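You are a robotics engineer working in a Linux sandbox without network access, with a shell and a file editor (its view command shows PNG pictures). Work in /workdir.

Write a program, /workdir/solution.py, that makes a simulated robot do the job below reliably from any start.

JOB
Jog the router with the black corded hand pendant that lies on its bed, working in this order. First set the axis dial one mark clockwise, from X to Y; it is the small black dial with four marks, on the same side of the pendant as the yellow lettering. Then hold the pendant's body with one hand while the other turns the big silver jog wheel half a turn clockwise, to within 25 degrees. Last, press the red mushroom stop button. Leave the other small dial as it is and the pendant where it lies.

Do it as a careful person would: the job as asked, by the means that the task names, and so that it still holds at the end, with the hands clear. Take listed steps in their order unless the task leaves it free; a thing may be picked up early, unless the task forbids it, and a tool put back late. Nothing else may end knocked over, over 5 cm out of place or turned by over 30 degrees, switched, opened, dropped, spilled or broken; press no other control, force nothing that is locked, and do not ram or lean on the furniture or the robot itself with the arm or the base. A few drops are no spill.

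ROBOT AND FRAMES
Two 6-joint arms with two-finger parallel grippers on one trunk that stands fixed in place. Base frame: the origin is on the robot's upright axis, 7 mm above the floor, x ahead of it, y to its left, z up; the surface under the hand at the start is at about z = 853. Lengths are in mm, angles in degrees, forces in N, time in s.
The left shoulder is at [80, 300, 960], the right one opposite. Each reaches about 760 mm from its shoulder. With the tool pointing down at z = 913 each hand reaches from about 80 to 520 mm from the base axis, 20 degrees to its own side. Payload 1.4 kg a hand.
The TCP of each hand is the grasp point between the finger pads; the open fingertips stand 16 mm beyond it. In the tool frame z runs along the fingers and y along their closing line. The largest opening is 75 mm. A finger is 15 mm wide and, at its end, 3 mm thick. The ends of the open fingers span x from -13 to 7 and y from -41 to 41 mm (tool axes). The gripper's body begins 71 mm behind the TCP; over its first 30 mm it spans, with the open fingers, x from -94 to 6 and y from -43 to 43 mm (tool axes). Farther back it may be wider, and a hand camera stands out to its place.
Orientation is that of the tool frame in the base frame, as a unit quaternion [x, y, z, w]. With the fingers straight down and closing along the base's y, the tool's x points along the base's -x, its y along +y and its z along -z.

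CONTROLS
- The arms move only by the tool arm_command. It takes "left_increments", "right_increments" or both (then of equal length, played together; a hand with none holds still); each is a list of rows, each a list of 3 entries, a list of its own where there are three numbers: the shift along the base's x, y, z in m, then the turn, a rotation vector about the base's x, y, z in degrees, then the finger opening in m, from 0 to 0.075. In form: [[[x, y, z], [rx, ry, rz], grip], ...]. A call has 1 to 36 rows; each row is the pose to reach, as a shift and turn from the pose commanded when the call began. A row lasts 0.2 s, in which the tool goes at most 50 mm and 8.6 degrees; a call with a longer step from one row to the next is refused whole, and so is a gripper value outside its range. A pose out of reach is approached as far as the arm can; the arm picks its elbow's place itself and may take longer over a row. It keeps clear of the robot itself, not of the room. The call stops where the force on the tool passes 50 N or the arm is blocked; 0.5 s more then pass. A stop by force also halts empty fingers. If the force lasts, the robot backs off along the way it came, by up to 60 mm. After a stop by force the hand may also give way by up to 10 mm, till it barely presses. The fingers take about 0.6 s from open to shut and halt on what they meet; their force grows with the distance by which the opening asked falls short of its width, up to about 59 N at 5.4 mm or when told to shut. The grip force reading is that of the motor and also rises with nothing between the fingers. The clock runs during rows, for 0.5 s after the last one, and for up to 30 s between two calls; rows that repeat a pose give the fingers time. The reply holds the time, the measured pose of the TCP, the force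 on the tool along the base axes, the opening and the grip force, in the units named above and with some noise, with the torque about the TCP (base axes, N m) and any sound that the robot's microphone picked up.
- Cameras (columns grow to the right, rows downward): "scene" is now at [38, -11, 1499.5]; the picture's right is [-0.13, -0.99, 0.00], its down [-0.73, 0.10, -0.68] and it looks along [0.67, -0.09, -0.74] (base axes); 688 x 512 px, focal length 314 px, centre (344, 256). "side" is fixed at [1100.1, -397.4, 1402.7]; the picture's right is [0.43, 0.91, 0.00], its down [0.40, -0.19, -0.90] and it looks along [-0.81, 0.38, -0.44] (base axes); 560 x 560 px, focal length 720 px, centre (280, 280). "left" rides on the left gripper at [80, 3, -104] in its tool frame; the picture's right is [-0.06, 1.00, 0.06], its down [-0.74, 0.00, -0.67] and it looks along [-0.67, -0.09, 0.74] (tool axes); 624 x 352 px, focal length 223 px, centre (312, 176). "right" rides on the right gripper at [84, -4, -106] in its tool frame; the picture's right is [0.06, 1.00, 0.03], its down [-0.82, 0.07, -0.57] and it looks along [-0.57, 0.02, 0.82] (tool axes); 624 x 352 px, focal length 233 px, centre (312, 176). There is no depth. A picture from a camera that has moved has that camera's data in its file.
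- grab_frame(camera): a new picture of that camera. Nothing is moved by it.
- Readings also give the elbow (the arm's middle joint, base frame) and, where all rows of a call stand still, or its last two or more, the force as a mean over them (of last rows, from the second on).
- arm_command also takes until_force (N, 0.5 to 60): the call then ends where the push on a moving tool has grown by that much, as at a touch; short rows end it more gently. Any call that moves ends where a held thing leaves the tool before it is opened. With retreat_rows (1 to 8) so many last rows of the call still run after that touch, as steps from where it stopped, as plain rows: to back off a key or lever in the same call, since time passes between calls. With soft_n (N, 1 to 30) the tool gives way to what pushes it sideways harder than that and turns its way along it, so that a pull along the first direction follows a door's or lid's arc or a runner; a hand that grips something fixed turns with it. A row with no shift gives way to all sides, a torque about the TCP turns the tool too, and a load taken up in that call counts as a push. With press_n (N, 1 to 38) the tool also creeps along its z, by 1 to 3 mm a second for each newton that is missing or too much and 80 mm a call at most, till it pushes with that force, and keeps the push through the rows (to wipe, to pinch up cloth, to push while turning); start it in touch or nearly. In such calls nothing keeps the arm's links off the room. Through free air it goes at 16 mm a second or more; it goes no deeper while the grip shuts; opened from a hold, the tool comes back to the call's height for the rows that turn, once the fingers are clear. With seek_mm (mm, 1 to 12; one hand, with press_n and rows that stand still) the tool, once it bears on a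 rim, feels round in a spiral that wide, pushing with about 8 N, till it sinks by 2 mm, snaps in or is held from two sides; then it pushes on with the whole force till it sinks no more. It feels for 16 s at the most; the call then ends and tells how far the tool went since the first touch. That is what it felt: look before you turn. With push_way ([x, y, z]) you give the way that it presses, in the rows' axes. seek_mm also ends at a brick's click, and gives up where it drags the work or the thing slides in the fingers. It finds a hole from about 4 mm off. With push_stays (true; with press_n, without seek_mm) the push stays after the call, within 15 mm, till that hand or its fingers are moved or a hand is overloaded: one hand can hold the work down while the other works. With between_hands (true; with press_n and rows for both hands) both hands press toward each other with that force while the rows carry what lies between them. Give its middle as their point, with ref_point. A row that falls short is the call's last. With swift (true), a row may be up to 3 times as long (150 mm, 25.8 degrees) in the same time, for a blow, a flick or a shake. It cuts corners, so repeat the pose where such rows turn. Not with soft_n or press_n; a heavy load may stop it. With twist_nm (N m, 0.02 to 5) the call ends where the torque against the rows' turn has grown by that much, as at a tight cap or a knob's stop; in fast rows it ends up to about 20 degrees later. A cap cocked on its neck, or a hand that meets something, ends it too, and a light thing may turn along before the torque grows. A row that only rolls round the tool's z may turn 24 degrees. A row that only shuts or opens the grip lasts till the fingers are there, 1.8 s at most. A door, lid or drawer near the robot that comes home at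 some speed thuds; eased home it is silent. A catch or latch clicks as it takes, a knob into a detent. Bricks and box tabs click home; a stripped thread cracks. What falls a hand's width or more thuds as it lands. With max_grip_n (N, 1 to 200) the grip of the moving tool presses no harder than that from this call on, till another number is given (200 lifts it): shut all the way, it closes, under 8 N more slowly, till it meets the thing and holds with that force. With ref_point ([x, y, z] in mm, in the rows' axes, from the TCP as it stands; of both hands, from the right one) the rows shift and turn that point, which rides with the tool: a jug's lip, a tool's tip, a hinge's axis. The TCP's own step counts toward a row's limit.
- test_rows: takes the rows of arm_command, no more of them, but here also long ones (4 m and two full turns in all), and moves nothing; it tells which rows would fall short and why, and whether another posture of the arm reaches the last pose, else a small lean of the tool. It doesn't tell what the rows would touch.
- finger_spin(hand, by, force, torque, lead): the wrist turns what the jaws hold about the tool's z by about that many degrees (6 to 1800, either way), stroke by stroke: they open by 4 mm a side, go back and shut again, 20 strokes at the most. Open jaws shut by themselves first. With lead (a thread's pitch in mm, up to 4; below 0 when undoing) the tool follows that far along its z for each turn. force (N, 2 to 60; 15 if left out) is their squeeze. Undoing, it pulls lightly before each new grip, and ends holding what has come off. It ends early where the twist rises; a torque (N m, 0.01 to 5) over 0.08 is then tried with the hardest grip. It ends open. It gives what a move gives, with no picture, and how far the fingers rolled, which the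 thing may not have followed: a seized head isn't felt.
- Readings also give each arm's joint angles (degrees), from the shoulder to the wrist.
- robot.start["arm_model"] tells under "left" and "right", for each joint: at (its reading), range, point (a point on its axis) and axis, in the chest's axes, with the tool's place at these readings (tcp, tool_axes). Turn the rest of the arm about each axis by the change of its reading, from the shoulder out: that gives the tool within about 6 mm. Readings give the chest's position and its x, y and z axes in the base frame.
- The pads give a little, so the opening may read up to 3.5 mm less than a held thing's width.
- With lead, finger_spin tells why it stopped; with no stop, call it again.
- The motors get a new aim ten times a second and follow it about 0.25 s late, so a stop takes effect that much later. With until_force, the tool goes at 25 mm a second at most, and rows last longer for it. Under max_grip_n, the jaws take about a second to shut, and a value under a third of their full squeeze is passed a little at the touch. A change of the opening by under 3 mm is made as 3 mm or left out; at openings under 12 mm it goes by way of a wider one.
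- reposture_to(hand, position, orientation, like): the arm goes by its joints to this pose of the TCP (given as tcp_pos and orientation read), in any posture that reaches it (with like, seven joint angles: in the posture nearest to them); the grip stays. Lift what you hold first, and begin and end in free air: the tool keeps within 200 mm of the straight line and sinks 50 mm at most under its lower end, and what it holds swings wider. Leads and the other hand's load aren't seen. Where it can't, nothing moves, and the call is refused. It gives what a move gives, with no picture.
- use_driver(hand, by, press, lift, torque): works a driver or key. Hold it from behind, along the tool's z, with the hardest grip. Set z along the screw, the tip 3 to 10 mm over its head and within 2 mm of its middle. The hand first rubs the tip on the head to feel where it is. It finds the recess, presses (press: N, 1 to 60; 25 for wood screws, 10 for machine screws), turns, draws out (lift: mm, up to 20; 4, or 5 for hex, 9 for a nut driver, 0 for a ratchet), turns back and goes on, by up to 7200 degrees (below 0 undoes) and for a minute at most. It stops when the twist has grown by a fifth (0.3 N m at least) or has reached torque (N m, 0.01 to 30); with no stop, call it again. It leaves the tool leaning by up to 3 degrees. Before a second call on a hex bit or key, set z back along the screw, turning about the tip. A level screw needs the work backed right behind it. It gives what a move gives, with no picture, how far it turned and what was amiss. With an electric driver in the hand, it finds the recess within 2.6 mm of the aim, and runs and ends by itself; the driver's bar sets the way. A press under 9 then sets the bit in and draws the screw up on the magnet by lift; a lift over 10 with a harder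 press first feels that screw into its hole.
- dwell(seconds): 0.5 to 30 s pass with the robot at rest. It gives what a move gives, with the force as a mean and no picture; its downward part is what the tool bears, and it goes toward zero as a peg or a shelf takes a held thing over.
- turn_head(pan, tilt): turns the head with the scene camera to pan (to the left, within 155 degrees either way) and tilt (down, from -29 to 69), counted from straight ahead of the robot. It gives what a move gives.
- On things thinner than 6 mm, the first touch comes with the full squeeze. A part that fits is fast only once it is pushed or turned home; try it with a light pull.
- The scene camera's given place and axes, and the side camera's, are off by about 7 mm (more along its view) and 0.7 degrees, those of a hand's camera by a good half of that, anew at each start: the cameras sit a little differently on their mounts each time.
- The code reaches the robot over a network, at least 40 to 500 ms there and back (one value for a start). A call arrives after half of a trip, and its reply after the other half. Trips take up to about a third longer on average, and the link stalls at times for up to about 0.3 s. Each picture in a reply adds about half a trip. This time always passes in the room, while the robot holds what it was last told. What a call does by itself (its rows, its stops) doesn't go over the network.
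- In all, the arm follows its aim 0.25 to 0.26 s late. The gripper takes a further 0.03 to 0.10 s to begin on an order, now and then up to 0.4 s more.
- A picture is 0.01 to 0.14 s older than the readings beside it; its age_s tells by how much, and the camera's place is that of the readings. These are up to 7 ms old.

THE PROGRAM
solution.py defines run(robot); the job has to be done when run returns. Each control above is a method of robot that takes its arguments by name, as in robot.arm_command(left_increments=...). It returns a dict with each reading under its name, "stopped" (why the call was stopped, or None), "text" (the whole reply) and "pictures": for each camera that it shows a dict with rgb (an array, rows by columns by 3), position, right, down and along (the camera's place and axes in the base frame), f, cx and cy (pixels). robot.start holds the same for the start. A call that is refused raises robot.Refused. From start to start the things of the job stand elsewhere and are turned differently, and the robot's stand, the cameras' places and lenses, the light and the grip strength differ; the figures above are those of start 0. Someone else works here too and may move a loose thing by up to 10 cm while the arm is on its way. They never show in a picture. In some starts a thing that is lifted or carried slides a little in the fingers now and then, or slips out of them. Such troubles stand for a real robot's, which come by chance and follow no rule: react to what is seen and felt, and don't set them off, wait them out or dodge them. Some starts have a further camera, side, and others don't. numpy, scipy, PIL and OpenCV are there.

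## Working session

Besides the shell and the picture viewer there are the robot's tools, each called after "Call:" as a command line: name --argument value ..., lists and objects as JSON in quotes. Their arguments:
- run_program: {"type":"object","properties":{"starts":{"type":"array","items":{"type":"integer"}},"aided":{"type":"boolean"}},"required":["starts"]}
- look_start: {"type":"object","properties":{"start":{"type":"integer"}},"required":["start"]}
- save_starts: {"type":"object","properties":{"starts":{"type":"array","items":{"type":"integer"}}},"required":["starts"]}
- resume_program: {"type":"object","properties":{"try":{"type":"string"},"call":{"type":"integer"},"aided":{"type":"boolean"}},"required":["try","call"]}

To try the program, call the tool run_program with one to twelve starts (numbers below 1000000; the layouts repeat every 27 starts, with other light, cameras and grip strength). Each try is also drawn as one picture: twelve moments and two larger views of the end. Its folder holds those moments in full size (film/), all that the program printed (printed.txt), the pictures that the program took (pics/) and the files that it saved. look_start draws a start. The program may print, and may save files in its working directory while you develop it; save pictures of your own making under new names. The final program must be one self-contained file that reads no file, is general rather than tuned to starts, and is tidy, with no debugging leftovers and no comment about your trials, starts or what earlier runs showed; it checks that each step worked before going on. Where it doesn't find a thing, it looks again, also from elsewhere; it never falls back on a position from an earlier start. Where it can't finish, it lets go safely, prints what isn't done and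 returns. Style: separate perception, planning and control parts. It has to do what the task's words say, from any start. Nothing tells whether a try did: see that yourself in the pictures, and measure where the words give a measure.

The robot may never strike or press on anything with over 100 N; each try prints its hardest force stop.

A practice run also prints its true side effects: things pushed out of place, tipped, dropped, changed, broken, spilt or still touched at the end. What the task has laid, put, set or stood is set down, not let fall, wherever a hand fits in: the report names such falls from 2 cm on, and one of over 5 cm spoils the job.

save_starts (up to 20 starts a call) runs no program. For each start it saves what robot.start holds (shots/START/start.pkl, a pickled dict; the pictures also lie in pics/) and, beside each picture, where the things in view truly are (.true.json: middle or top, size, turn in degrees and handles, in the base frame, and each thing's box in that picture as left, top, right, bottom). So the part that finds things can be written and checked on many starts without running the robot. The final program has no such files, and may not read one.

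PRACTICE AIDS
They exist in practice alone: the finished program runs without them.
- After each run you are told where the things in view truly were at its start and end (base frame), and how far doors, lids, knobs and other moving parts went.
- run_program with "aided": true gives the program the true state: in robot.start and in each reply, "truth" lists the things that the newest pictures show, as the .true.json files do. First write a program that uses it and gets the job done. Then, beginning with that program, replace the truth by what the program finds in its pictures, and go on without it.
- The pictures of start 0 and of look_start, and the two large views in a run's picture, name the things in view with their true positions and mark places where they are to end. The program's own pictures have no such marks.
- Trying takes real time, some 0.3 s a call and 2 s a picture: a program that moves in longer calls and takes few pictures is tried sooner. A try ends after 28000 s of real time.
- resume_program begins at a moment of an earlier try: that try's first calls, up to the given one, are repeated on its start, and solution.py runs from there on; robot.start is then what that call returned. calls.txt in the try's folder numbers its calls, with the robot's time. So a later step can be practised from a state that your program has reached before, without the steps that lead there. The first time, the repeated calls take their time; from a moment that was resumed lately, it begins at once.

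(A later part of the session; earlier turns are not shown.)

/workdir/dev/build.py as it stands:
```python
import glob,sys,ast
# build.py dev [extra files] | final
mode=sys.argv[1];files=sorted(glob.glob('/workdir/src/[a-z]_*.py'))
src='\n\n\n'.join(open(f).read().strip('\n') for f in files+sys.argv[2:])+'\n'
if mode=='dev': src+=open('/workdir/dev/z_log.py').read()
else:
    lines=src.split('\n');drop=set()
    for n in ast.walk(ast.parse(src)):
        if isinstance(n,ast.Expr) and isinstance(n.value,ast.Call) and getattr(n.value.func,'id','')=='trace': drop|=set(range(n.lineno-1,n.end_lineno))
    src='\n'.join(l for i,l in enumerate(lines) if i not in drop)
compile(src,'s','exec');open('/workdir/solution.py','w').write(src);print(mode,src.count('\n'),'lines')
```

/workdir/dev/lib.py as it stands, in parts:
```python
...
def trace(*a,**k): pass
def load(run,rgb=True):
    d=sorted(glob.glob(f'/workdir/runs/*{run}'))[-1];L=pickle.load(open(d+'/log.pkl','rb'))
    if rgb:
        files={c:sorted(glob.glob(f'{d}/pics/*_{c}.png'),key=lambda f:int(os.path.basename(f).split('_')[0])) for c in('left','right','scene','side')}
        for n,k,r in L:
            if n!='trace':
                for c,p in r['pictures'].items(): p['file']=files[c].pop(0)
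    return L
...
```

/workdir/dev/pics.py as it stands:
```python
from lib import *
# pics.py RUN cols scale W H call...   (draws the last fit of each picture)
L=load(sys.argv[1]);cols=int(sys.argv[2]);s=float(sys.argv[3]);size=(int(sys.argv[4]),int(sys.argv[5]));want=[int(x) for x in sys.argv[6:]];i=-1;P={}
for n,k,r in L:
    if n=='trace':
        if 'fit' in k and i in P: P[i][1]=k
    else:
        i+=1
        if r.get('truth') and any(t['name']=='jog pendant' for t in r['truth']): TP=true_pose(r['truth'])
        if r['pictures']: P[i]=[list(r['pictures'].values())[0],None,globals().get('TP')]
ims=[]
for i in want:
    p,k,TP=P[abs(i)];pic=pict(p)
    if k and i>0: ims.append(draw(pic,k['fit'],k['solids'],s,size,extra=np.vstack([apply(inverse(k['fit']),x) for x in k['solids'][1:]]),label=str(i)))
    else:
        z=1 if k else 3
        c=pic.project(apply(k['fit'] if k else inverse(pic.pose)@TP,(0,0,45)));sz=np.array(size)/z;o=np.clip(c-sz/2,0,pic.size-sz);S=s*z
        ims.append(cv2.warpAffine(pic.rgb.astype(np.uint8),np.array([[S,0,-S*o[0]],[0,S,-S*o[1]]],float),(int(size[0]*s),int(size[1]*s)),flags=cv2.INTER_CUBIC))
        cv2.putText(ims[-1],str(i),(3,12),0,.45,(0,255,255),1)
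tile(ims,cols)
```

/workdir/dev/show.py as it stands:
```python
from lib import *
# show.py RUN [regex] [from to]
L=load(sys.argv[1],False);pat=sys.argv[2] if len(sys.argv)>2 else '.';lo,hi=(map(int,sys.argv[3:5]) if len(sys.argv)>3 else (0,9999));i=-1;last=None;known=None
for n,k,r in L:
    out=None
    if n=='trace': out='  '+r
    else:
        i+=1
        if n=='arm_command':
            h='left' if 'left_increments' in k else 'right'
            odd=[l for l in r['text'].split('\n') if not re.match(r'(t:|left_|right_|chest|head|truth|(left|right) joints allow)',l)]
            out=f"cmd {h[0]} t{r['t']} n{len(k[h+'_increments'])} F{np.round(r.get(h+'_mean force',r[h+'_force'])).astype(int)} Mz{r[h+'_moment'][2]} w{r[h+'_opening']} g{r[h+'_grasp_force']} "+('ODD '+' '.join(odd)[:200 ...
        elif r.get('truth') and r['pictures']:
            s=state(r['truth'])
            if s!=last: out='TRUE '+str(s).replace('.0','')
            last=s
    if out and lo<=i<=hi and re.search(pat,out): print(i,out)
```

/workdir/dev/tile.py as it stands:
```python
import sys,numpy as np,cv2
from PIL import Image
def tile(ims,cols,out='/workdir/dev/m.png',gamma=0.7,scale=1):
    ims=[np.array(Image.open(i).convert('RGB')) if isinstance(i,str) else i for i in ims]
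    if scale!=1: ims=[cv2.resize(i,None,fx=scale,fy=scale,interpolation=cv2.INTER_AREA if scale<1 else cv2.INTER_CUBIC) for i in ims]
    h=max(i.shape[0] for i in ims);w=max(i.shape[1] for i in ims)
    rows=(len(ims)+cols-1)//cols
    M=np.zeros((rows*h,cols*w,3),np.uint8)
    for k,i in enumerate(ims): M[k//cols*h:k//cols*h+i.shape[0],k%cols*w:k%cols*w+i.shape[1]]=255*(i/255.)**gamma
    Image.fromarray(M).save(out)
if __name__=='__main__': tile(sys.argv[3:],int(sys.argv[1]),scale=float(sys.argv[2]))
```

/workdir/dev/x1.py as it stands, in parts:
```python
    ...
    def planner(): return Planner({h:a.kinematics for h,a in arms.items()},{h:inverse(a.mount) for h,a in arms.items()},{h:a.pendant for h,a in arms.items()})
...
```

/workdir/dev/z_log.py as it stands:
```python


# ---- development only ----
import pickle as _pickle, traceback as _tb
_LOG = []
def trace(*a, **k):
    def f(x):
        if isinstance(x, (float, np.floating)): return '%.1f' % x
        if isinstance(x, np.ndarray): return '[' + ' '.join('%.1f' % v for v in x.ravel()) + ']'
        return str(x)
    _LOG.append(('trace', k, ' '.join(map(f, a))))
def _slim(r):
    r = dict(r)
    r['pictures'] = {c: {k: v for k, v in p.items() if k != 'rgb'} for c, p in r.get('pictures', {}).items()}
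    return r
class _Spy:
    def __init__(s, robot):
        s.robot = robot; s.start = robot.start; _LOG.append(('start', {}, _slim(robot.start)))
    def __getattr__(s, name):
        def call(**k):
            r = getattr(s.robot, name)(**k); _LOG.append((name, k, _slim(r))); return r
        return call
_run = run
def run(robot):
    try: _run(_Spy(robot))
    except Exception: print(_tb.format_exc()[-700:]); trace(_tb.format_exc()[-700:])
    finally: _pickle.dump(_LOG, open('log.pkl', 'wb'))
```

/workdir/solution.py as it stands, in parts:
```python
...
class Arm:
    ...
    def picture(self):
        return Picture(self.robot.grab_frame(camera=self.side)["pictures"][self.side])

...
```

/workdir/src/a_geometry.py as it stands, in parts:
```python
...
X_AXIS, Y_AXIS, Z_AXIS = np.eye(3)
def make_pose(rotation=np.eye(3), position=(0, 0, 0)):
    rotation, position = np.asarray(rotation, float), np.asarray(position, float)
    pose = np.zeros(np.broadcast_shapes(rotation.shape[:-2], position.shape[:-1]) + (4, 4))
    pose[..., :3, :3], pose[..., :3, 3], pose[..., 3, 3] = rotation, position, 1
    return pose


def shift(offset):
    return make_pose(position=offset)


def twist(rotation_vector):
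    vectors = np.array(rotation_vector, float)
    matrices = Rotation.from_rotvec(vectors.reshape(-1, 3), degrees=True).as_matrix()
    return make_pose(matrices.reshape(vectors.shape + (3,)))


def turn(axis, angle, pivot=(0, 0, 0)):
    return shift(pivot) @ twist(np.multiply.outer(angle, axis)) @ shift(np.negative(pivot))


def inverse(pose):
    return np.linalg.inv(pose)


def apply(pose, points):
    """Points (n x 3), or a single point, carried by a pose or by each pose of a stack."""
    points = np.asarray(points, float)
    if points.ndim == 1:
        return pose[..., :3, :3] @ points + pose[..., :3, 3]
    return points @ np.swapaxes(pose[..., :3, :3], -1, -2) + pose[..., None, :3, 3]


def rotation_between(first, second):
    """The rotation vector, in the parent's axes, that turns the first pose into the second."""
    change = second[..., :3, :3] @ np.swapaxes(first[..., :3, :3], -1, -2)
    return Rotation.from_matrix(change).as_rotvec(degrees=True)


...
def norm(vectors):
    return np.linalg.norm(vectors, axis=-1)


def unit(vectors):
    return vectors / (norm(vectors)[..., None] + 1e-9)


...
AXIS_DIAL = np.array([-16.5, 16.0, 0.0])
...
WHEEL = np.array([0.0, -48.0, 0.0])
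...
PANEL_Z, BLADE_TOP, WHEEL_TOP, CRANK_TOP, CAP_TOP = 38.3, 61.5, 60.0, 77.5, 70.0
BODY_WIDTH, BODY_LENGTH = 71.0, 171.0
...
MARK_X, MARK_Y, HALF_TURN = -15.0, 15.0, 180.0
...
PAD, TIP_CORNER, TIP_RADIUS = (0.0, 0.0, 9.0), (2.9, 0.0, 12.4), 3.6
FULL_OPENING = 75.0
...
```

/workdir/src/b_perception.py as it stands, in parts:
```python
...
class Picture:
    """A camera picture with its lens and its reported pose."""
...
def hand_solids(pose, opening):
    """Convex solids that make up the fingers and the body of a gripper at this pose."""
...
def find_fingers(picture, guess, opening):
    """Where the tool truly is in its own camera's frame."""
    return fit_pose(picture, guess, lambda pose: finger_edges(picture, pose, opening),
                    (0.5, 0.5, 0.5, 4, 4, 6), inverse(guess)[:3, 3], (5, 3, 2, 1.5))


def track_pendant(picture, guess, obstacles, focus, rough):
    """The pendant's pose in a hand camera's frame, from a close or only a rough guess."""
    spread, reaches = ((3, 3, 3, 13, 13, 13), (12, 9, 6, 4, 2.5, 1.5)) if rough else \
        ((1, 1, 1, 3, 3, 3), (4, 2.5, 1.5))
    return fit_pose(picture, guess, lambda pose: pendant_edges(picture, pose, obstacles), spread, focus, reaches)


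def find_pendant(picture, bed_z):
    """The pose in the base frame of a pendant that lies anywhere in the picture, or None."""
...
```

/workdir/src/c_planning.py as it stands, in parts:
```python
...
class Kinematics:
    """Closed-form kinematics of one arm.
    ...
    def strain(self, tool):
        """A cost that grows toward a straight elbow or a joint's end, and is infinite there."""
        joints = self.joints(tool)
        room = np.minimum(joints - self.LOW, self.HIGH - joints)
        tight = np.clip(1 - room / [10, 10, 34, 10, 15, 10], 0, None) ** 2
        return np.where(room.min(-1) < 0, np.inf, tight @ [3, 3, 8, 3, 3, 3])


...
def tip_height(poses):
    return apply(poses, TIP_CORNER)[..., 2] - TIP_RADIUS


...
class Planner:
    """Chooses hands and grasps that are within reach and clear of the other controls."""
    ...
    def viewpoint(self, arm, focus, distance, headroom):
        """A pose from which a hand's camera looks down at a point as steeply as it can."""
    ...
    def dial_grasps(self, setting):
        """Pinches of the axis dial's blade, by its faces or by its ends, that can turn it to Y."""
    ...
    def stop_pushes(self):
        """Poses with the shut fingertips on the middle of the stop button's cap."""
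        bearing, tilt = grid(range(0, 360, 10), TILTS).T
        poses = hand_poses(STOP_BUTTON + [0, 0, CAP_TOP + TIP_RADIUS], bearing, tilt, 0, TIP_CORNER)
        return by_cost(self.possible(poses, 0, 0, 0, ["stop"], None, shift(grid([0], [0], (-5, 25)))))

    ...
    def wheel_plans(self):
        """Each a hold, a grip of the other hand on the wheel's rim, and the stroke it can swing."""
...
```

```bash
cd /workdir && cat > src/d_control.py <<'E'
# ======================================================================================
# Control
# ======================================================================================


class Setback(Exception):
    """A step did not work; it may be tried again after a fresh look."""


def eased(count):
    """Fractions of a move that begins and ends gently."""
    return (1 - np.cos(np.linspace(0, np.pi, int(count) + 2)[1:])) / 2


class Arm:
    """One arm with its gripper and camera. Its goals are poses in the pendant's frame.

    The readings are off by an amount that changes slowly with the posture, so each arm keeps its
    own idea of where the pendant lies: the pose that agrees with its readings and its camera.
    """
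    SLACK = np.array([0.08, 0.65, 0.35, 0.08, 0.35, 0.3])  # how far friction holds a joint back
    STIFFNESS = np.array([1300, 1300, 1300, 700, 200, 200])  # N mm a degree

    def __init__(self, robot, side):
        self.robot, self.side = robot, side
        self.kinematics = Kinematics(robot.start, side)
        self.opening, self.clicks, self.pendant, self.obstacles = FULL_OPENING, 0, None, []
        self.read(robot.start)
        self.aim, self.lead = self.joints, np.zeros(6)
        self.rest = self.kinematics.joints(shift([0, 0, 130]) @ turn(Y_AXIS, -15, self.pose[:3, 3]) @ self.pose)
        self.picture = Picture(robot.start["pictures"][side])
        self.mount = find_fingers(self.picture, inverse(self.picture.pose) @ self.pose, self.width).pose
        self.camera = inverse(self.mount)[:3, 3]

    def read(self, reply):
        rotation = Rotation.from_quat(reply[self.side + "_orientation"]).as_matrix()
        self.pose = make_pose(rotation, reply[self.side + "_tcp_pos"])
        self.joints = self.kinematics.joints(self.pose)
        self.width = reply[self.side + "_opening"]
        self.clicks += "click" in str(reply.get("heard", ""))

    def place(self):
        """The hand's pose in the pendant's frame."""
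        return inverse(self.pendant) @ self.pose

    def miss(self, goal):
        """The way that the fingertips still have to go, in the base's axes."""
        return apply(self.pendant @ goal, TIP_CORNER) - apply(self.pose, TIP_CORNER)

    def tip_slopes(self, joints):
        """How far the fingertips move for a degree of each joint."""
        tips = apply(self.kinematics.tool(joints + 0.1 * np.eye(7, 6)), TIP_CORNER)
        return (tips[:6] - tips[6]) / 0.1

    def above(self, goal, height):
        """The pose to which the shoulder alone raises this one."""
        tool = self.pendant @ goal
        out = (tool[:3, 3] - self.kinematics.origin) * [1, 1, 0]
        lift = turn(np.cross(unit(out), Z_AXIS), np.degrees(height / norm(out)),
                    self.kinematics.origin + self.kinematics.offset * unit(out))
        return inverse(self.pendant) @ lift @ tool

    def play(self, aims, **options):
        """Sends aims for the joints to the robot, as rows of tool poses."""
        tool, path = self.kinematics.tool, [self.aim]
        for aim in aims:
            before, after = tool(path[-1]), tool(aim)
            parts = max(norm((after - before)[:3, 3]) / 45, norm(rotation_between(before, after)) / 8)
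            path.extend(np.linspace(path[-1], aim, int(parts) + 2)[1:])
        poses, self.aim = tool(np.array(path + path[-1:])), path[-1]
        for first in range(0, len(poses) - 1, 36):
            rows = [[((pose - poses[first])[:3, 3] / 1000).tolist(), rotation_between(poses[first], pose).tolist(),
                     self.opening / 1000] for pose in poses[first + 1:first + 37]]
            reply = self.robot.arm_command(**{self.side + "_increments": rows}, **options)
            self.read(reply)
            if reply["stopped"]:
                self.aim, self.lead = self.joints, np.zeros(6)
                return

    def follow(self, path, touch_from):
        """Moves through joint angles, aiming each joint ahead of its friction.

        A hand that ends touch_from mm off or more has met something; less is put down to drift.
        """
        aims = []
        for joints, step in zip(path, np.diff([self.joints, *path], axis=0)):
            self.lead = np.clip(self.lead + 12 * step, -self.SLACK, self.SLACK)
            aims.append(joints + self.lead)
        self.play(aims)
        if norm((self.kinematics.tool(path[-1]) - self.pose)[:3, 3]) < touch_from:
            self.aim = self.joints + self.lead

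    def glide(self, joints):
        """Goes through free air, evenly in all joints."""
        pose = self.kinematics.tool(joints)
        size = max(norm((pose - self.pose)[:3, 3]) / 24, norm(rotation_between(self.pose, pose)) / 4.5)
        self.follow(self.joints + np.outer(eased(size + 1), joints - self.joints), np.inf)

    def park(self):
        if np.abs(self.joints - self.rest).max() > 5:
            self.glide(self.rest)

    def travel(self, goal):
        if not np.isfinite(self.kinematics.strain(self.pendant @ goal)):
            raise Setback(f"the {self.side} arm cannot reach far enough")
        self.glide(self.kinematics.joints(self.pendant @ goal))
        trace("travel", self.side, self.miss(goal))

    def nudge(self, offset):
        """Shifts the fingertips a short way with the elbow still, which keeps the move exact."""
        moving, change = [0, 1, 3], np.zeros(6)
        for _ in range(2):
            change[moving] = np.linalg.solve(self.tip_slopes(self.joints + change / 2)[moving].T, offset)
        self.follow(self.joints + np.outer(eased(norm(offset) / 5), change), 7)

    def swing(self, centre, angle, goal=None):
        """Turns the hand clockwise about an upright axis of the pendant, easing onto a goal."""
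        shares, start = eased(abs(angle) / 3), self.place()
        poses = turn(Z_AXIS, -angle * shares, centre) @ start
        if goal is not None:
            rest = inverse(poses[-1]) @ goal
            poses = poses @ shift(np.outer(shares, rest[:3, 3])) @ twist(np.outer(shares, rotation_between(np.eye(4), rest)))
        self.follow(self.kinematics.joints(self.pendant @ poses), 0 if goal is None else 7)
        trace("swing", angle, self.miss(poses[-1]), rotation_between(self.place(), poses[-1]), self.width, self.joints[2])
        return -rotation_between(start, self.place())[2]

    def bear_down(self, force):
        """Aims each joint past its place by what it takes to press straight down."""
        levers = -np.degrees(self.tip_slopes(self.joints)[:, 2])
        self.lead = np.clip(levers / 100, -1, 1) * self.SLACK
        self.play(np.linspace(self.aim, self.joints + self.lead + force * levers / self.STIFFNESS, 5)[1:])

    def set_jaws(self, opening, force=200):
        self.opening = opening
        self.play([self.aim] * (3 if opening else 5), max_grip_n=force)

    def grip(self, width, force):
        self.set_jaws(0, force)
        trace("grip", self.side, width, self.width)
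        if not -4 < self.width - width < 5:
            raise Setback(f"the {self.side} fingers met {self.width} mm, not {width:.0f} mm")

    def look(self, close=False):
        """Finds the pendant in a new picture. A close look only corrects a recent finding."""
        self.picture = Picture(self.robot.grab_frame(camera=self.side)["pictures"][self.side])
        guess, focus = self.view(), np.clip(apply(self.place(), PAD), [-20, -60, 30], [20, 90, 60])
        solids = self.foreground()
        for rough in ((False,) if close else (False, True)):
            fit = track_pendant(self.picture, guess, solids, focus, rough)
            trace("look", self.side, "close" if close else "rough" if rough else "fine", fit.support * 100, fit.count, fit.doubt,
                  self.pendant[:3, :3] @ (apply(inverse(guess) @ fit.pose, focus) - focus),
                  rotation_between(np.eye(4), inverse(guess) @ fit.pose), fit=fit.pose, guess=guess, focus=focus, solids=solids, mount=self.mount)
            if fit.support > (0.45 if close else 0.62) and fit.count > 70 and fit.doubt < 1.5:
                self.pendant = self.pose @ inverse(self.mount) @ fit.pose
                return True
        return False

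    def view(self):
        """The pendant's pose in the camera's frame."""
        return self.mount @ inverse(self.place())

    def foreground(self):
        """Solids, in the camera's frame, that may hide parts of the pendant."""
        return hand_solids(self.mount, self.width) + [apply(self.view(), solid) for solid in self.obstacles]

    def look_from(self, goal):
        self.travel(goal)
        if not self.look():
            raise Setback(f"the {self.side} camera does not find the pendant where it was")

    def home_in(self, goal, across, upward):
        """Nudges the fingertips to a goal until a picture shows them within these tolerances."""
        for _ in range(6):
            self.nudge(self.miss(goal))
            self.look(close=True)
            miss = self.miss(goal)
            trace("home", self.side, miss, miss @ self.pose[:3, 1])
            if abs(miss @ self.pose[:3, 1]) < across and norm(miss[:2]) < across + 1 and abs(miss[2]) < upward:
                return
        if norm(miss) > 5:
            raise Setback(f"the {self.side} hand stays {norm(miss):.0f} mm off its place")

    def reach(self, grasp, entry):
        """Brings the hand down onto a grasp, lined up from entry mm above it."""
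        trace("REACH", self.side, grasp.width, grasp.cost, np.degrees(np.arccos(-grasp.pose[2, 2])), self.kinematics.joints(self.pendant @ grasp.pose))
        self.opening = grasp.opening
        height = max(CRANK_TOP + 12 - tip_height(grasp.pose), 35)
        for back in (60, 30, 0):
            stand_off = shift(back * unit(np.cross(Z_AXIS, grasp.pose[:3, 1]))) @ self.above(grasp.pose, height + 30)
            if np.isfinite(self.kinematics.strain(self.pendant @ stand_off)):
                break
        self.look_from(stand_off)
        self.look_from(self.above(grasp.pose, height))
        self.home_in(self.above(grasp.pose, entry), 1 if grasp.width == BODY_WIDTH else 1.5, 4)
        self.home_in(grasp.pose, 2, 2)

    def withdraw(self, opening):
        """Lets go and rises clear of the controls."""
        self.set_jaws(opening)
        for _ in range(3):
            lowest = min(tip_height(self.place()), apply(self.place(), self.camera)[2] - 15)
            if lowest > CRANK_TOP + 10:
                return
            self.nudge((CRANK_TOP + 25 - lowest) * Z_AXIS)


class Job:
    """The three steps, each checked before the next."""

    def __init__(self, robot):
        self.robot = robot
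        self.arms = {side: Arm(robot, side) for side in ("left", "right")}
        self.planner = Planner(self.arms)
        self.bed_z = self.arms["left"].pose[2, 3] - 30

    def locate(self):
        for arm in self.arms.values():
            arm.park()
        pendant = find_pendant(Picture(self.robot.grab_frame(camera="scene")["pictures"]["scene"]), self.bed_z)
        if pendant is None:
            raise Setback("no camera shows the pendant")
        for arm in self.arms.values():
            arm.pendant, arm.opening = pendant, FULL_OPENING
            arm.look_from(self.planner.viewpoint(arm, np.array([0, 0, 40.0]), 220, 35))
            arm.park()

    def set_dial(self):
        grasp = self.planner.dial_grasps(MARK_X)[0]
        arm = self.arms[grasp.side]
        arm.reach(grasp, 15)
        arm.grip(grasp.width, 25)
        clicks = arm.clicks
        for angle in (15, 15, 6, 6):
            arm.swing(AXIS_DIAL, angle)
            arm.look()
            if angle == 15 and arm.clicks == clicks:
                continue
            if arm.clicks > clicks:
                break
        arm.withdraw(grasp.opening)
        arm.opening = FULL_OPENING
        arm.look_from(self.planner.viewpoint(arm, AXIS_DIAL + [0, 0, 60], 150, 15))
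        arm.park()

    def turn_wheel(self):
        hold, grip, stroke = self.planner.wheel_plans()[0]
        holder, turner = self.arms[hold.side], self.arms[grip.side]
        holder.reach(hold, 22 if hold.width else 8)
        if hold.width:
            holder.grip(hold.width, 25)
        else:
            holder.bear_down(5)
        holder.look(close=True)
        turner.obstacles = hand_solids(holder.place(), holder.width)
        turner.reach(grip, 15)
        turned = 0
        while True:
            turner.grip(grip.width, 15)
            angle = turner.swing(WHEEL, min(stroke, HALF_TURN - turned))
            turned += angle - 1
            turner.set_jaws(grip.opening)
            if turned > HALF_TURN - 8:
                break
            turner.swing(WHEEL, -angle, grip.pose)
            turner.home_in(grip.pose, 2.5, 2.5)
        turner.withdraw(grip.opening)
        turner.look()
        turner.look_from(shift(50 * unit(np.cross(Z_AXIS, turner.place()[:3, 1]))) @ turner.above(turner.place(), 30))
        turner.park()
        turner.obstacles = []
        self.robot.grab_frame(camera="scene")
        holder.withdraw(hold.opening)
        holder.park()

    def press_stop(self):
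        push = self.planner.stop_pushes()[0]
        arm = self.arms[push.side]
        arm.reach(push._replace(pose=shift([0, 0, 4]) @ push.pose), 8)
        clicks = arm.clicks
        for force in (2, 5, 9, 14, 20, 27, 35):
            arm.bear_down(force)
            trace("press", force, arm.miss(push.pose))
            if arm.clicks > clicks:
                break
        arm.withdraw(0)
        arm.look()
        arm.opening = FULL_OPENING
        arm.travel(self.planner.viewpoint(arm, np.array([0, 0, 50.0]), 170, 15))
        arm.look()
        arm.park()


def run(robot):
    job = Job(robot)
    for step in (job.locate, job.set_dial, job.turn_wheel, job.press_stop):
        try:
            step()
        except Setback as setback:
            print(step.__name__, setback)
            trace("SETBACK", step.__name__, setback)
            for arm in sorted(job.arms.values(), key=lambda arm: -len(arm.obstacles)):
                arm.withdraw(min(arm.width + 12, FULL_OPENING))
                arm.park()
                arm.obstacles = []
E
python3 - <<'E'
import pickle
L=pickle.load(open('/workdir/runs/006_start2/log.pkl','rb'))
print([r.get('heard') for n,k,r in L if n=='arm_command' and 'click' in r['text']])
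E
python3 dev/build.py dev
```

```text
['click', 'click']
dev 1023 lines
```

Call:
run_program --starts '[0,8,17,22]' --aided true

```text
start 0: the program ran to its end; ended at 186 s after 116 calls; force stops 0; side effects: none; picture: runs/007_start0/film.png
truly, at the start (base frame, mm): axis selector dial middle [577.0, 38.0, 902.0], turned to -15.0 degrees (shut -45.0, open 45.0); jog pendant middle [559.0, 33.0, 872.0], turned -136.0 degrees; jog wheel middle [520.0, 72.0, 902.0], turned to 0.0 degrees (shut 0.0, open 360.0); emergency stop button middle [596.0, -5.0, 911.0], slid to 0.0 (shut 0.0, open 4.0); pendant cord middle [569.0, 272.0, 714.0]; step selector dial middle [553.0, 15.0, 902.0], turned to 0.0 degrees (shut -35.0, open 35.0); brass setting block middle [720.0, 242.0, 863.0], turned -87.0 degrees; seat slat middle [748.0, -543.0, 859.0], turned 9.0 degrees; wooden clamp knob middle [786.0, 87.0, 916.0], turned to -128.0 degrees (shut -180.0, open 1800.0); computer mouse middle [740.0, -15.0, 870.0], turned -8.0 degrees
truly, at the end (base frame, mm): axis selector dial middle [593.0, 49.0, 902.0], turned to 15.0 degrees (shut -45.0, open 45.0); jog pendant middle [576.0, 43.0, 872.0], turned -135.0 degrees; jog wheel middle [536.0, 83.0, 902.0], turned to 145.1 degrees (shut 0.0, open 360.0); emergency stop button middle [613.0, 6.0, 906.0], slid to 4.5 (shut 0.0, open 4.0); step selector dial middle [570.0, 26.0, 902.0], turned to -0.0 degrees (shut -35.0, open 35.0); pendant cord middle [576.0, 278.0, 712.0]; brass setting block middle [720.0, 242.0, 863.0], turned -87.0 degrees
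truly, parts that move: axis selector dial turns from -45 (shut) to 45 (open) degrees: -15 at the start, -15 to 15 on the way, 15 at the end; jog wheel turns from 0 (shut) to 360 (open) degrees: 0 at the start, 0 to 145.1 on the way, 145.1 at the end; emergency stop button slides from 0 (shut) to 4 (open) mm: 0 at the start, 0 to 4.5 on the way, 4.5 at the end; step selector dial turns from -35 (shut) to 35 (open) degrees: 0 at the start, 0 to 0 on the way, -0 at the end; wooden clamp knob turns from -180 (shut) to 1800 (open) degrees: -128 at the start, -128 to -128 on the way, -128 at the end; primary mouse button slides from 0 (shut) to 2 (open) mm: -0 at the start, -0 to -0 on the way, -0 at the end; secondary mouse button slides from 0 (shut) to 2 (open) mm: -0 at the start, -0 to -0 on the way, -0 at the end; wooden clamp arm turns from 0 (shut) to 80 (open) degrees: 0 at the start, 0 to 0 on the way, 0 at the end

start 8: the program ran to its end; ended at 244 s after 157 calls; force stops 0; side effects: none; picture: runs/007_start8/film.png
truly, at the start (base frame, mm): axis selector dial middle [534.0, 57.0, 899.0], turned to -15.0 degrees (shut -45.0, open 45.0); jog pendant middle [543.0, 73.0, 869.0], turned 89.0 degrees; jog wheel middle [598.0, 73.0, 899.0], turned to -0.0 degrees (shut 0.0, open 360.0); emergency stop button middle [490.0, 74.0, 908.0], slid to 0.0 (shut 0.0, open 4.0); step selector dial middle [534.0, 90.0, 899.0], turned to -0.0 degrees (shut -35.0, open 35.0); pendant cord middle [650.0, 308.0, 775.0]; brass setting block middle [734.0, 320.0, 860.0], turned -84.0 degrees; wooden clamp knob middle [809.0, 170.0, 913.0], turned to -128.0 degrees (shut -180.0, open 1800.0); computer mouse middle [768.0, 68.0, 868.0], turned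 -61.0 degrees
truly, at the end (base frame, mm): axis selector dial middle [533.0, 57.0, 899.0], turned to 15.0 degrees (shut -45.0, open 45.0); jog pendant middle [542.0, 74.0, 869.0], turned 90.0 degrees; jog wheel middle [598.0, 73.0, 899.0], turned to 181.5 degrees (shut 0.0, open 360.0); emergency stop button middle [489.0, 74.0, 903.0], slid to 4.5 (shut 0.0, open 4.0); step selector dial middle [533.0, 90.0, 899.0], turned to -0.0 degrees (shut -35.0, open 35.0); pendant cord middle [650.0, 308.0, 775.0]; brass setting block middle [734.0, 320.0, 860.0], turned -84.0 degrees; wooden clamp knob middle [809.0, 170.0, 913.0], turned to -128.0 degrees (shut -180.0, open 1800.0)
truly, parts that move: axis selector dial turns from -45 (shut) to 45 (open) degrees: -15 at the start, -15.1 to 15 on the way, 15 at the end; jog wheel turns from 0 (shut) to 360 (open) degrees: -0 at the start, -0.7 to 181.5 on the way, 181.5 at the end; emergency stop button slides from 0 (shut) to 4 (open) mm: 0 at the start, 0 to 4.5 on the way, 4.5 at the end; step selector dial turns from -35 (shut) to 35 (open) degrees: -0 at the start, -0 to -0 on the way, -0 at the end; wooden clamp knob turns from -180 (shut) to 1800 (open) degrees: -128 at the start, -128 to -128 on the way, -128 at the end; secondary mouse button slides from 0 (shut) to 2 (open) mm: -0 at the start, -0 to -0 on the way, -0 at the end; primary mouse button slides from 0 (shut) to 2 (open) mm: -0 at the start, -0 to -0 on the way, -0 at the end; wooden clamp arm turns from 0 (shut) to 80 (open) degrees: 0 at the start, 0 to 0 on the way, 0 at the end

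start 17: the program ran to its end; ended at 193 s after 100 calls; force stops 0; side effects: none; picture: runs/007_start17/film.png
truly, at the start (base frame, mm): axis selector dial middle [606.0, 11.0, 910.0], turned to -15.0 degrees (shut -45.0, open 45.0); jog pendant middle [596.0, -5.0, 880.0], turned -97.0 degrees; jog wheel middle [541.0, 2.0, 910.0], turned to -0.0 degrees (shut 0.0, open 360.0); emergency stop button middle [648.0, -11.0, 919.0], slid to 0.0 (shut 0.0, open 4.0); pendant cord middle [528.0, 267.0, 801.0]; brass setting block middle [712.0, 307.0, 872.0], turned -83.0 degrees; step selector dial middle [602.0, -22.0, 910.0], turned to 0.0 degrees (shut -35.0, open 35.0); computer mouse middle [738.0, 95.0, 879.0], turned 12.0 degrees; primary mouse button middle [762.0, 113.0, 883.0], slid to -0.0 (shut 0.0, open 2.0); scroll wheel middle [764.0, 101.0, 883.0], turned to 0.0 degrees (shut 0.0, open 360.0); wooden clamp knob middle [787.0, 157.0, 924.0], turned to -128.0 degrees (shut -180.0, open 1800.0); secondary mouse button middle [767.0, 88.0, 883.0], slid to -0.0 (shut 0.0, open 2.0); wooden clamp arm middle [813.0, 157.0, 879.0], turned to 0.0 degrees (shut 0.0, open 80.0)
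truly, at the end (base frame, mm): axis selector dial middle [609.0, 8.0, 910.0], turned to 15.0 degrees (shut -45.0, open 45.0); jog pendant middle [599.0, -8.0, 880.0], turned -95.0 degrees; jog wheel middle [543.0, -3.0, 910.0], turned to 169.5 degrees (shut 0.0, open 360.0); emergency stop button middle [651.0, -13.0, 915.0], slid to 4.5 (shut 0.0, open 4.0); pendant cord middle [530.0, 265.0, 800.0]; brass setting block middle [712.0, 307.0, 872.0], turned -83.0 degrees; step selector dial middle [606.0, -25.0, 910.0], turned to -0.0 degrees (shut -35.0, open 35.0); computer mouse middle [738.0, 95.0, 879.0], turned 12.0 degrees; wooden clamp knob middle [787.0, 157.0, 924.0], turned to -128.0 degrees (shut -180.0, open 1800.0); primary mouse button middle [762.0, 113.0, 883.0], slid to -0.0 (shut 0.0, open 2.0); scroll wheel middle [764.0, 101.0, 883.0], turned to 0.0 degrees (shut 0.0, open 360.0); secondary mouse button middle [767.0, 88.0, 883.0], slid to -0.0 (shut 0.0, open 2.0)
truly, parts that move: axis selector dial turns from -45 (shut) to 45 (open) degrees: -15 at the start, -15 to 15 on the way, 15 at the end; jog wheel turns from 0 (shut) to 360 (open) degrees: -0 at the start, -0.1 to 169.5 on the way, 169.5 at the end; emergency stop button slides from 0 (shut) to 4 (open) mm: 0 at the start, 0 to 4.5 on the way, 4.5 at the end; step selector dial turns from -35 (shut) to 35 (open) degrees: 0 at the start, 0 to 0 on the way, -0 at the end; primary mouse button slides from 0 (shut) to 2 (open) mm: -0 at the start, -0 to -0 on the way, -0 at the end; scroll wheel turns from 0 (shut) to 360 (open) degrees: 0 at the start, 0 to 0 on the way, 0 at the end; wooden clamp knob turns from -180 (shut) to 1800 (open) degrees: -128 at the start, -128 to -128 on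 the way, -128 at the end; secondary mouse button slides from 0 (shut) to 2 (open) mm: -0 at the start, -0 to -0 on the way, -0 at the end
turn_wheel the left camera does not find the pendant where it was

start 22: the program ran to its end; ended at 189 s after 100 calls; force stops 0; side effects: none; picture: runs/007_start22/film.png
truly, at the start (base frame, mm): axis selector dial middle [673.0, -12.0, 912.0], turned to -15.0 degrees (shut -45.0, open 45.0); jog pendant middle [691.0, -17.0, 882.0], turned 11.0 degrees; jog wheel middle [701.0, -72.0, 912.0], turned to -0.0 degrees (shut 0.0, open 360.0); emergency stop button middle [682.0, 34.0, 921.0], slid to 0.0 (shut 0.0, open 4.0); pendant cord middle [674.0, 105.0, 839.0]; brass setting block middle [780.0, 191.0, 873.0], turned -90.0 degrees; step selector dial middle [706.0, -6.0, 912.0], turned to 0.0 degrees (shut -35.0, open 35.0)
truly, at the end (base frame, mm): axis selector dial middle [678.0, -10.0, 912.0], turned to -15.0 degrees (shut -45.0, open 45.0); jog pendant middle [696.0, -15.0, 882.0], turned 12.0 degrees; jog wheel middle [708.0, -69.0, 912.0], turned to 156.8 degrees (shut 0.0, open 360.0); emergency stop button middle [684.0, 37.0, 916.0], slid to 4.5 (shut 0.0, open 4.0); pendant cord middle [677.0, 109.0, 838.0]; brass setting block middle [780.0, 191.0, 873.0], turned -90.0 degrees; step selector dial middle [710.0, -3.0, 912.0], turned to -0.0 degrees (shut -35.0, open 35.0)
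truly, parts that move: axis selector dial turns from -45 (shut) to 45 (open) degrees: -15 at the start, -15 to -15 on the way, -15 at the end; jog wheel turns from 0 (shut) to 360 (open) degrees: -0 at the start, -0.1 to 156.8 on the way, 156.8 at the end; emergency stop button slides from 0 (shut) to 4 (open) mm: 0 at the start, 0 to 4.5 on the way, 4.5 at the end; step selector dial turns from -35 (shut) to 35 (open) degrees: 0 at the start, 0 to 0 on the way, -0 at the end; wooden clamp knob turns from -180 (shut) to 1800 (open) degrees: -128 at the start, -128 to -128 on the way, -128 at the end; secondary mouse button slides from 0 (shut) to 2 (open) mm: -0 at the start, -0 to -0 on the way, -0 at the end; wooden clamp arm turns from 0 (shut) to 80 (open) degrees: 0 at the start, 0 to 0 on the way, 0 at the end; scroll wheel turns from 0 (shut) to 360 (open) degrees: 0 at the start, 0 to 0 on the way, 0 at the end
set_dial the right camera does not find the pendant where it was
turn_wheel the right camera does not find the pendant where it was
```

```bash
cd /workdir/dev && python3 show.py 007_start0 'ODD|TRUE|REACH|grip|swing|press|SETB'; echo; python3 show.py 007_start22 'ODD|TRUE|REACH|grip|swing|press|SETB|look' 0 75
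```

```text
0 TRUE ([559, 33, 872], -136, 0, -15, 0, 0, 0)
9   REACH left 7.0 0.5 44.0 [-27.2 38.1 60.9 33.3 2.1 0.7]
30   grip left 7.0 8.3
31   swing 15 [1.8 -0.6 1.1] [0.4 -0.1 -0.2] 8.3 59.2
32 TRUE ([557, 33, 873], -137, 0, -0.9, -0, -0, 0)
33 cmd l t44.1 n7 F[-6  1  0] Mz0.04 w8.3 g21.8 ODD heard: click
33   swing 15 [-0.7 -1.5 -0.2] [0.1 -0.4 -0.6] 8.3 52.8
34 TRUE ([558, 33, 874], -136, 1, 14.2, -0, -0, 0)
38 TRUE ([558, 33, 872], -136, 0, 14.3, -0, -0, 0)
39   REACH right 9.4 6.6 48.8 [19.4 52.2 49.2 32.4 -18.6 0.8]
53 TRUE ([559, 34, 872], -136, 0, 14.4, 0, 0, 0)
54   grip right 9.4 10.9
55 TRUE ([565, 42, 872], -140, 0, 14.4, 0, 0, 0)
55   REACH left 46.4 8.0 28.0 [-29.8 39.0 51.8 63.0 -15.4 -37.3]
57 TRUE ([565, 42, 872], -140, 0, 14.5, -0, -0, 0)
61 TRUE ([566, 42, 872], -140, 0, 14.6, -0, -0, 0)
66   grip left 46.4 46.3
67   swing 60 [1.2 -1.1 0.3] [0.2 0.1 -0.7] 46.3 54.0
69   swing -59.3 [-1.3 -3.5 2.0] [0.3 0.0 -0.5] 62.4 53.8
71 TRUE ([566, 42, 872], -140, 0, 14.8, -0, 28.7, 0)
74   grip left 46.4 46.0
75   swing 60 [1.3 -1.6 1.2] [0.7 -0.3 0.2] 46.0 55.9
77   swing -60.2 [0.8 0.9 0.9] [0.1 0.0 0.6] 62.1 54.0
79 TRUE ([566, 42, 872], -140, 0, 14.9, -0, 86.1, 0)
80   grip left 46.4 46.0
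81   swing 60 [1.9 -1.1 0.8] [0.9 0.3 -0.7] 46.0 54.9
85 TRUE ([566, 42, 872], -140, 0, 14.9, -0, 145.1, 0)
92   REACH right 0 0.6 52.0 [27.2 41.8 57.5 26.2 -4.7 2.2]
105   press 2 [-0.3 -2.7 -1.7]
106   press 5 [-5.9 -5.8 0.7]
107   press 9 [-13.1 -9.6 6.7]
108   press 14 [-23.0 -15.3 15.0]
109 cmd r t169.1 n5 F[-4 -3 18] Mz0.04 w0.0 g45.8 ODD heard: click
109   press 20 [-38.2 -23.5 22.2]
113 TRUE ([576, 43, 872], -135, 0, 15, -0, 145.1, 4.5)

0 TRUE ([691, -17, 882], 11, 0, -15, 0, -0, 0)
5   look left fine 78.1 165 1.0 [-5.2 10.0 -1.7] [0.0 -0.5 3.8]
8   look right fine 10.8 25 1.9 [-4.2 9.6 1.4] [0.4 -0.0 1.2]
8   look right rough 68.4 154 1.1 [-1.1 23.5 27.4] [1.6 -6.1 6.1]
9   REACH right 19.0 2.3 64.0 [23.0 49.7 52.6 8.2 -13.4 -6.7]
11   look right fine 62.6 96 1.3 [-5.4 -5.4 1.3] [-0.2 -2.6 0.3]
13   look right fine 52.5 118 0.3 [-1.7 -1.3 -3.5] [-0.2 0.1 -1.0]
13   look right rough 53.3 120 0.3 [-1.7 -1.3 -3.5] [-0.2 0.1 -1.1]
13   SETBACK set_dial the right camera does not find the pendant where it was
18   REACH left 9.4 7.3 51.0 [-19.9 55.1 42.6 31.4 -9.0 -33.1]
20   look left fine 70.2 150 1.0 [-3.3 0.4 -0.6] [0.6 0.1 1.0]
22   look left fine 65.6 183 0.7 [-0.1 1.9 1.2] [0.3 -0.2 0.6]
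24   look left close 51.8 177 0.5 [-0.6 -0.8 0.8] [-0.3 -1.0 -0.4]
26   look left close 53.2 179 0.5 [0.6 -0.0 -0.1] [0.1 -1.0 -0.2]
28   look left close 60.9 162 0.6 [0.3 -0.1 0.1] [-0.0 0.2 -0.2]
29   grip left 9.4 10.0
30   look left close 58.2 149 0.7 [0.1 -0.7 0.0] [0.0 0.2 0.0]
30   REACH right 46.4 9.8 60.0 [15.3 51.1 47.7 14.9 -22.4 -13.2]
32   look right fine 73.5 131 1.1 [0.4 -3.9 -0.3] [-1.0 2.2 0.0]
34   look right fine 71.5 130 0.5 [3.2 -1.7 -2.5] [0.1 0.4 -0.4]
36   look right close 58.4 135 0.4 [1.3 0.0 -1.0] [0.6 0.0 1.0]
38   look right close 64.8 129 0.4 [-1.0 1.0 -0.1] [-0.3 0.2 -0.3]
39   grip right 46.4 46.2
40   swing 45 [2.3 -4.3 2.5] [-0.4 -0.4 -0.7] 46.2 40.3
42   swing -44.3 [1.6 -3.0 0.2] [0.0 0.3 -0.6] 62.1 41.9
44 TRUE ([692, -17, 882], 11, 0, -15, 0, 43, 0)
44   look right close 69.8 140 0.4 [3.1 -3.1 0.5] [-0.1 -0.0 0.2]
46   look right close 70.4 140 0.4 [-0.1 -0.1 -0.4] [0.1 0.0 -0.0]
47   grip right 46.4 46.2
48   swing 45 [1.1 -4.2 1.9] [-0.6 -0.4 -1.1] 46.2 40.4
50   swing -43.9 [-0.1 -1.2 0.2] [-0.2 0.1 0.1] 62.1 39.9
52 TRUE ([694, -16, 882], 12, 0, -15, 0, 86, 0)
52   look right close 75.1 149 0.3 [3.8 0.7 1.7] [-0.0 0.1 0.4]
54   look right close 61.6 126 0.4 [-0.2 0.4 -1.3] [0.1 -0.0 0.4]
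55   grip right 46.4 46.2
56   swing 45 [1.4 -3.8 1.8] [-0.7 -0.4 -0.8] 46.2 38.1
58   swing -44.2 [-1.0 0.6 1.3] [-0.1 -0.0 0.3] 62.1 36.3
60 TRUE ([695, -15, 882], 12, 0, -15, 0, 111.2, 0)
60   look right close 67.6 134 0.4 [2.2 0.4 2.2] [-0.2 -0.3 0.3]
61   grip right 46.4 46.2
62   swing 45 [3.8 -2.8 3.6] [-0.7 -1.0 -1.0] 46.2 38.8
67 TRUE ([696, -15, 882], 12, 0, -15, 0, 156.8, 0)
67   look right fine 55.8 24 2.1 [-0.5 6.5 1.3] [-1.0 -0.2 0.5]
67   look right rough 51.7 23 3.5 [-3.5 4.6 3.2] [-1.6 2.1 0.7]
69   look right fine 0 0 inf [0.0 0.0 0.0] [0.0 0.0 0.0]
69   look right rough 0 0 inf [0.0 0.0 0.0] [0.0 0.0 0.0]
69   SETBACK turn_wheel the right camera does not find the pendant where it was
74   REACH left 0 0.9 64.0 [-24.2 49.3 51.1 14.0 -4.1 -0.0]
```

```bash
cd /workdir/dev && python3 show.py 007_start0 'cmd|home' 46 75 | cut -c1-70;  python3 show.py 007_start0 'cmd' 104 112; for s in 8 17 22; do python3 show.py 007_start$s 'press'; done; python3 pics.py 007_start0 4 1.2 340 200 -53 -55 -65 -71 -85 -87 104 -113; cp m.png m1.png; python3 pics.py 007_start22 4 1.2 340 200 8 11 13 -28 -38 -54 -60 -67; python3 tile.py 1 1 m1.png m.png
```

```text
46 cmd r t67.6 n2 F[2 0 3] Mz0.03 w22.4 g0.2 
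47   home right [1.1 -0.9 -0.5] -1.4
48 cmd r t69.8 n6 F[-3  0  2] Mz0.0 w22.4 g0.0 
49   home right [2.5 -1.3 0.9] -2.1
50 cmd r t71.0 n2 F[-14  -4   0] Mz0.03 w22.4 g0.1 
51   home right [2.4 -1.4 0.9] -2.2
52 cmd r t72.3 n2 F[-2 -1  1] Mz-0.01 w22.4 g0.1 
53   home right [1.8 -0.5 0.1] -1.3
54 cmd r t75.2 n6 F[-3 -1  1] Mz0.1 w10.9 g24.4 
56 cmd l t78.8 n13 F[0 2 0] Mz-0.04 w61.9 g0.1 
58 cmd l t80.9 n6 F[-6  2 -2] Mz0.04 w61.9 g0.1 
60 cmd l t83.3 n7 F[-5  2 -1] Mz0.04 w61.9 g0.0 
61   home left [0.7 1.7 -1.9] 1.8
62 cmd l t84.6 n2 F[-3  2  0] Mz0.01 w61.9 g0.1 
63   home left [-0.6 0.4 -1.8] 0.6
64 cmd l t86.6 n5 F[-1  2  1] Mz0.06 w61.9 g0.0 
65   home left [-1.1 0.3 -0.3] 0.5
66 cmd l t90.0 n6 F[-3  1  0] Mz-0.02 w46.3 g11.2 
67 cmd l t94.9 n22 F[-6  3  0] Mz0.08 w46.3 g10.3 
68 cmd l t96.3 n4 F[-3  1  0] Mz0.03 w62.4 g0.0 
69 cmd l t101.1 n21 F[0 1 1] Mz-0.05 w62.4 g0.1 
70 cmd l t102.1 n2 F[ 3 -1 -2] Mz-0.06 w62.4 g0.1 
71   home left [-0.5 -2.6 1.6] -2.6
72 cmd l t103.4 n2 F[ 5 -1  1] Mz0.01 w62.4 g0.2 
73   home left [-1.5 -1.2 -0.6] -0.9
74 cmd l t106.7 n6 F[ 3 -2  0] Mz0.01 w46.0 g9.3 
75 cmd l t111.7 n22 F[-6  3  0] Mz0.08 w46.0 g9.6 
105 cmd r t162.8 n5 F[0 0 3] Mz-0.01 w0.0 g45.1 
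106 cmd r t164.4 n5 F[-1 -1  5] Mz-0.01 w0.0 g45.4 
107 cmd r t165.9 n5 F[-2  0  9] Mz-0.02 w0.0 g45.0 
108 cmd r t167.5 n5 F[-3 -2 13] Mz0.01 w0.0 g45.8 
109 cmd r t169.1 n5 F[-4 -3 18] Mz0.04 w0.0 g45.8 ODD heard: click
110 cmd r t170.9 n6 F[-5 -2 19] Mz-0.02 w0.0 g45.7 
111 cmd r t176.3 n24 F[ 0  0 -4] Mz-0.02 w0.0 g45.8 
112 cmd r t178.2 n7 F[ 5  3 -1] Mz-0.01 w0.0 g45.4 
151   press 2 [2.7 -1.2 3.6]
92   press 2 [-1.5 0.8 -0.2]
93   press 5 [-6.6 1.7 5.9]
93   press 2 [2.7 -0.9 2.7]
```

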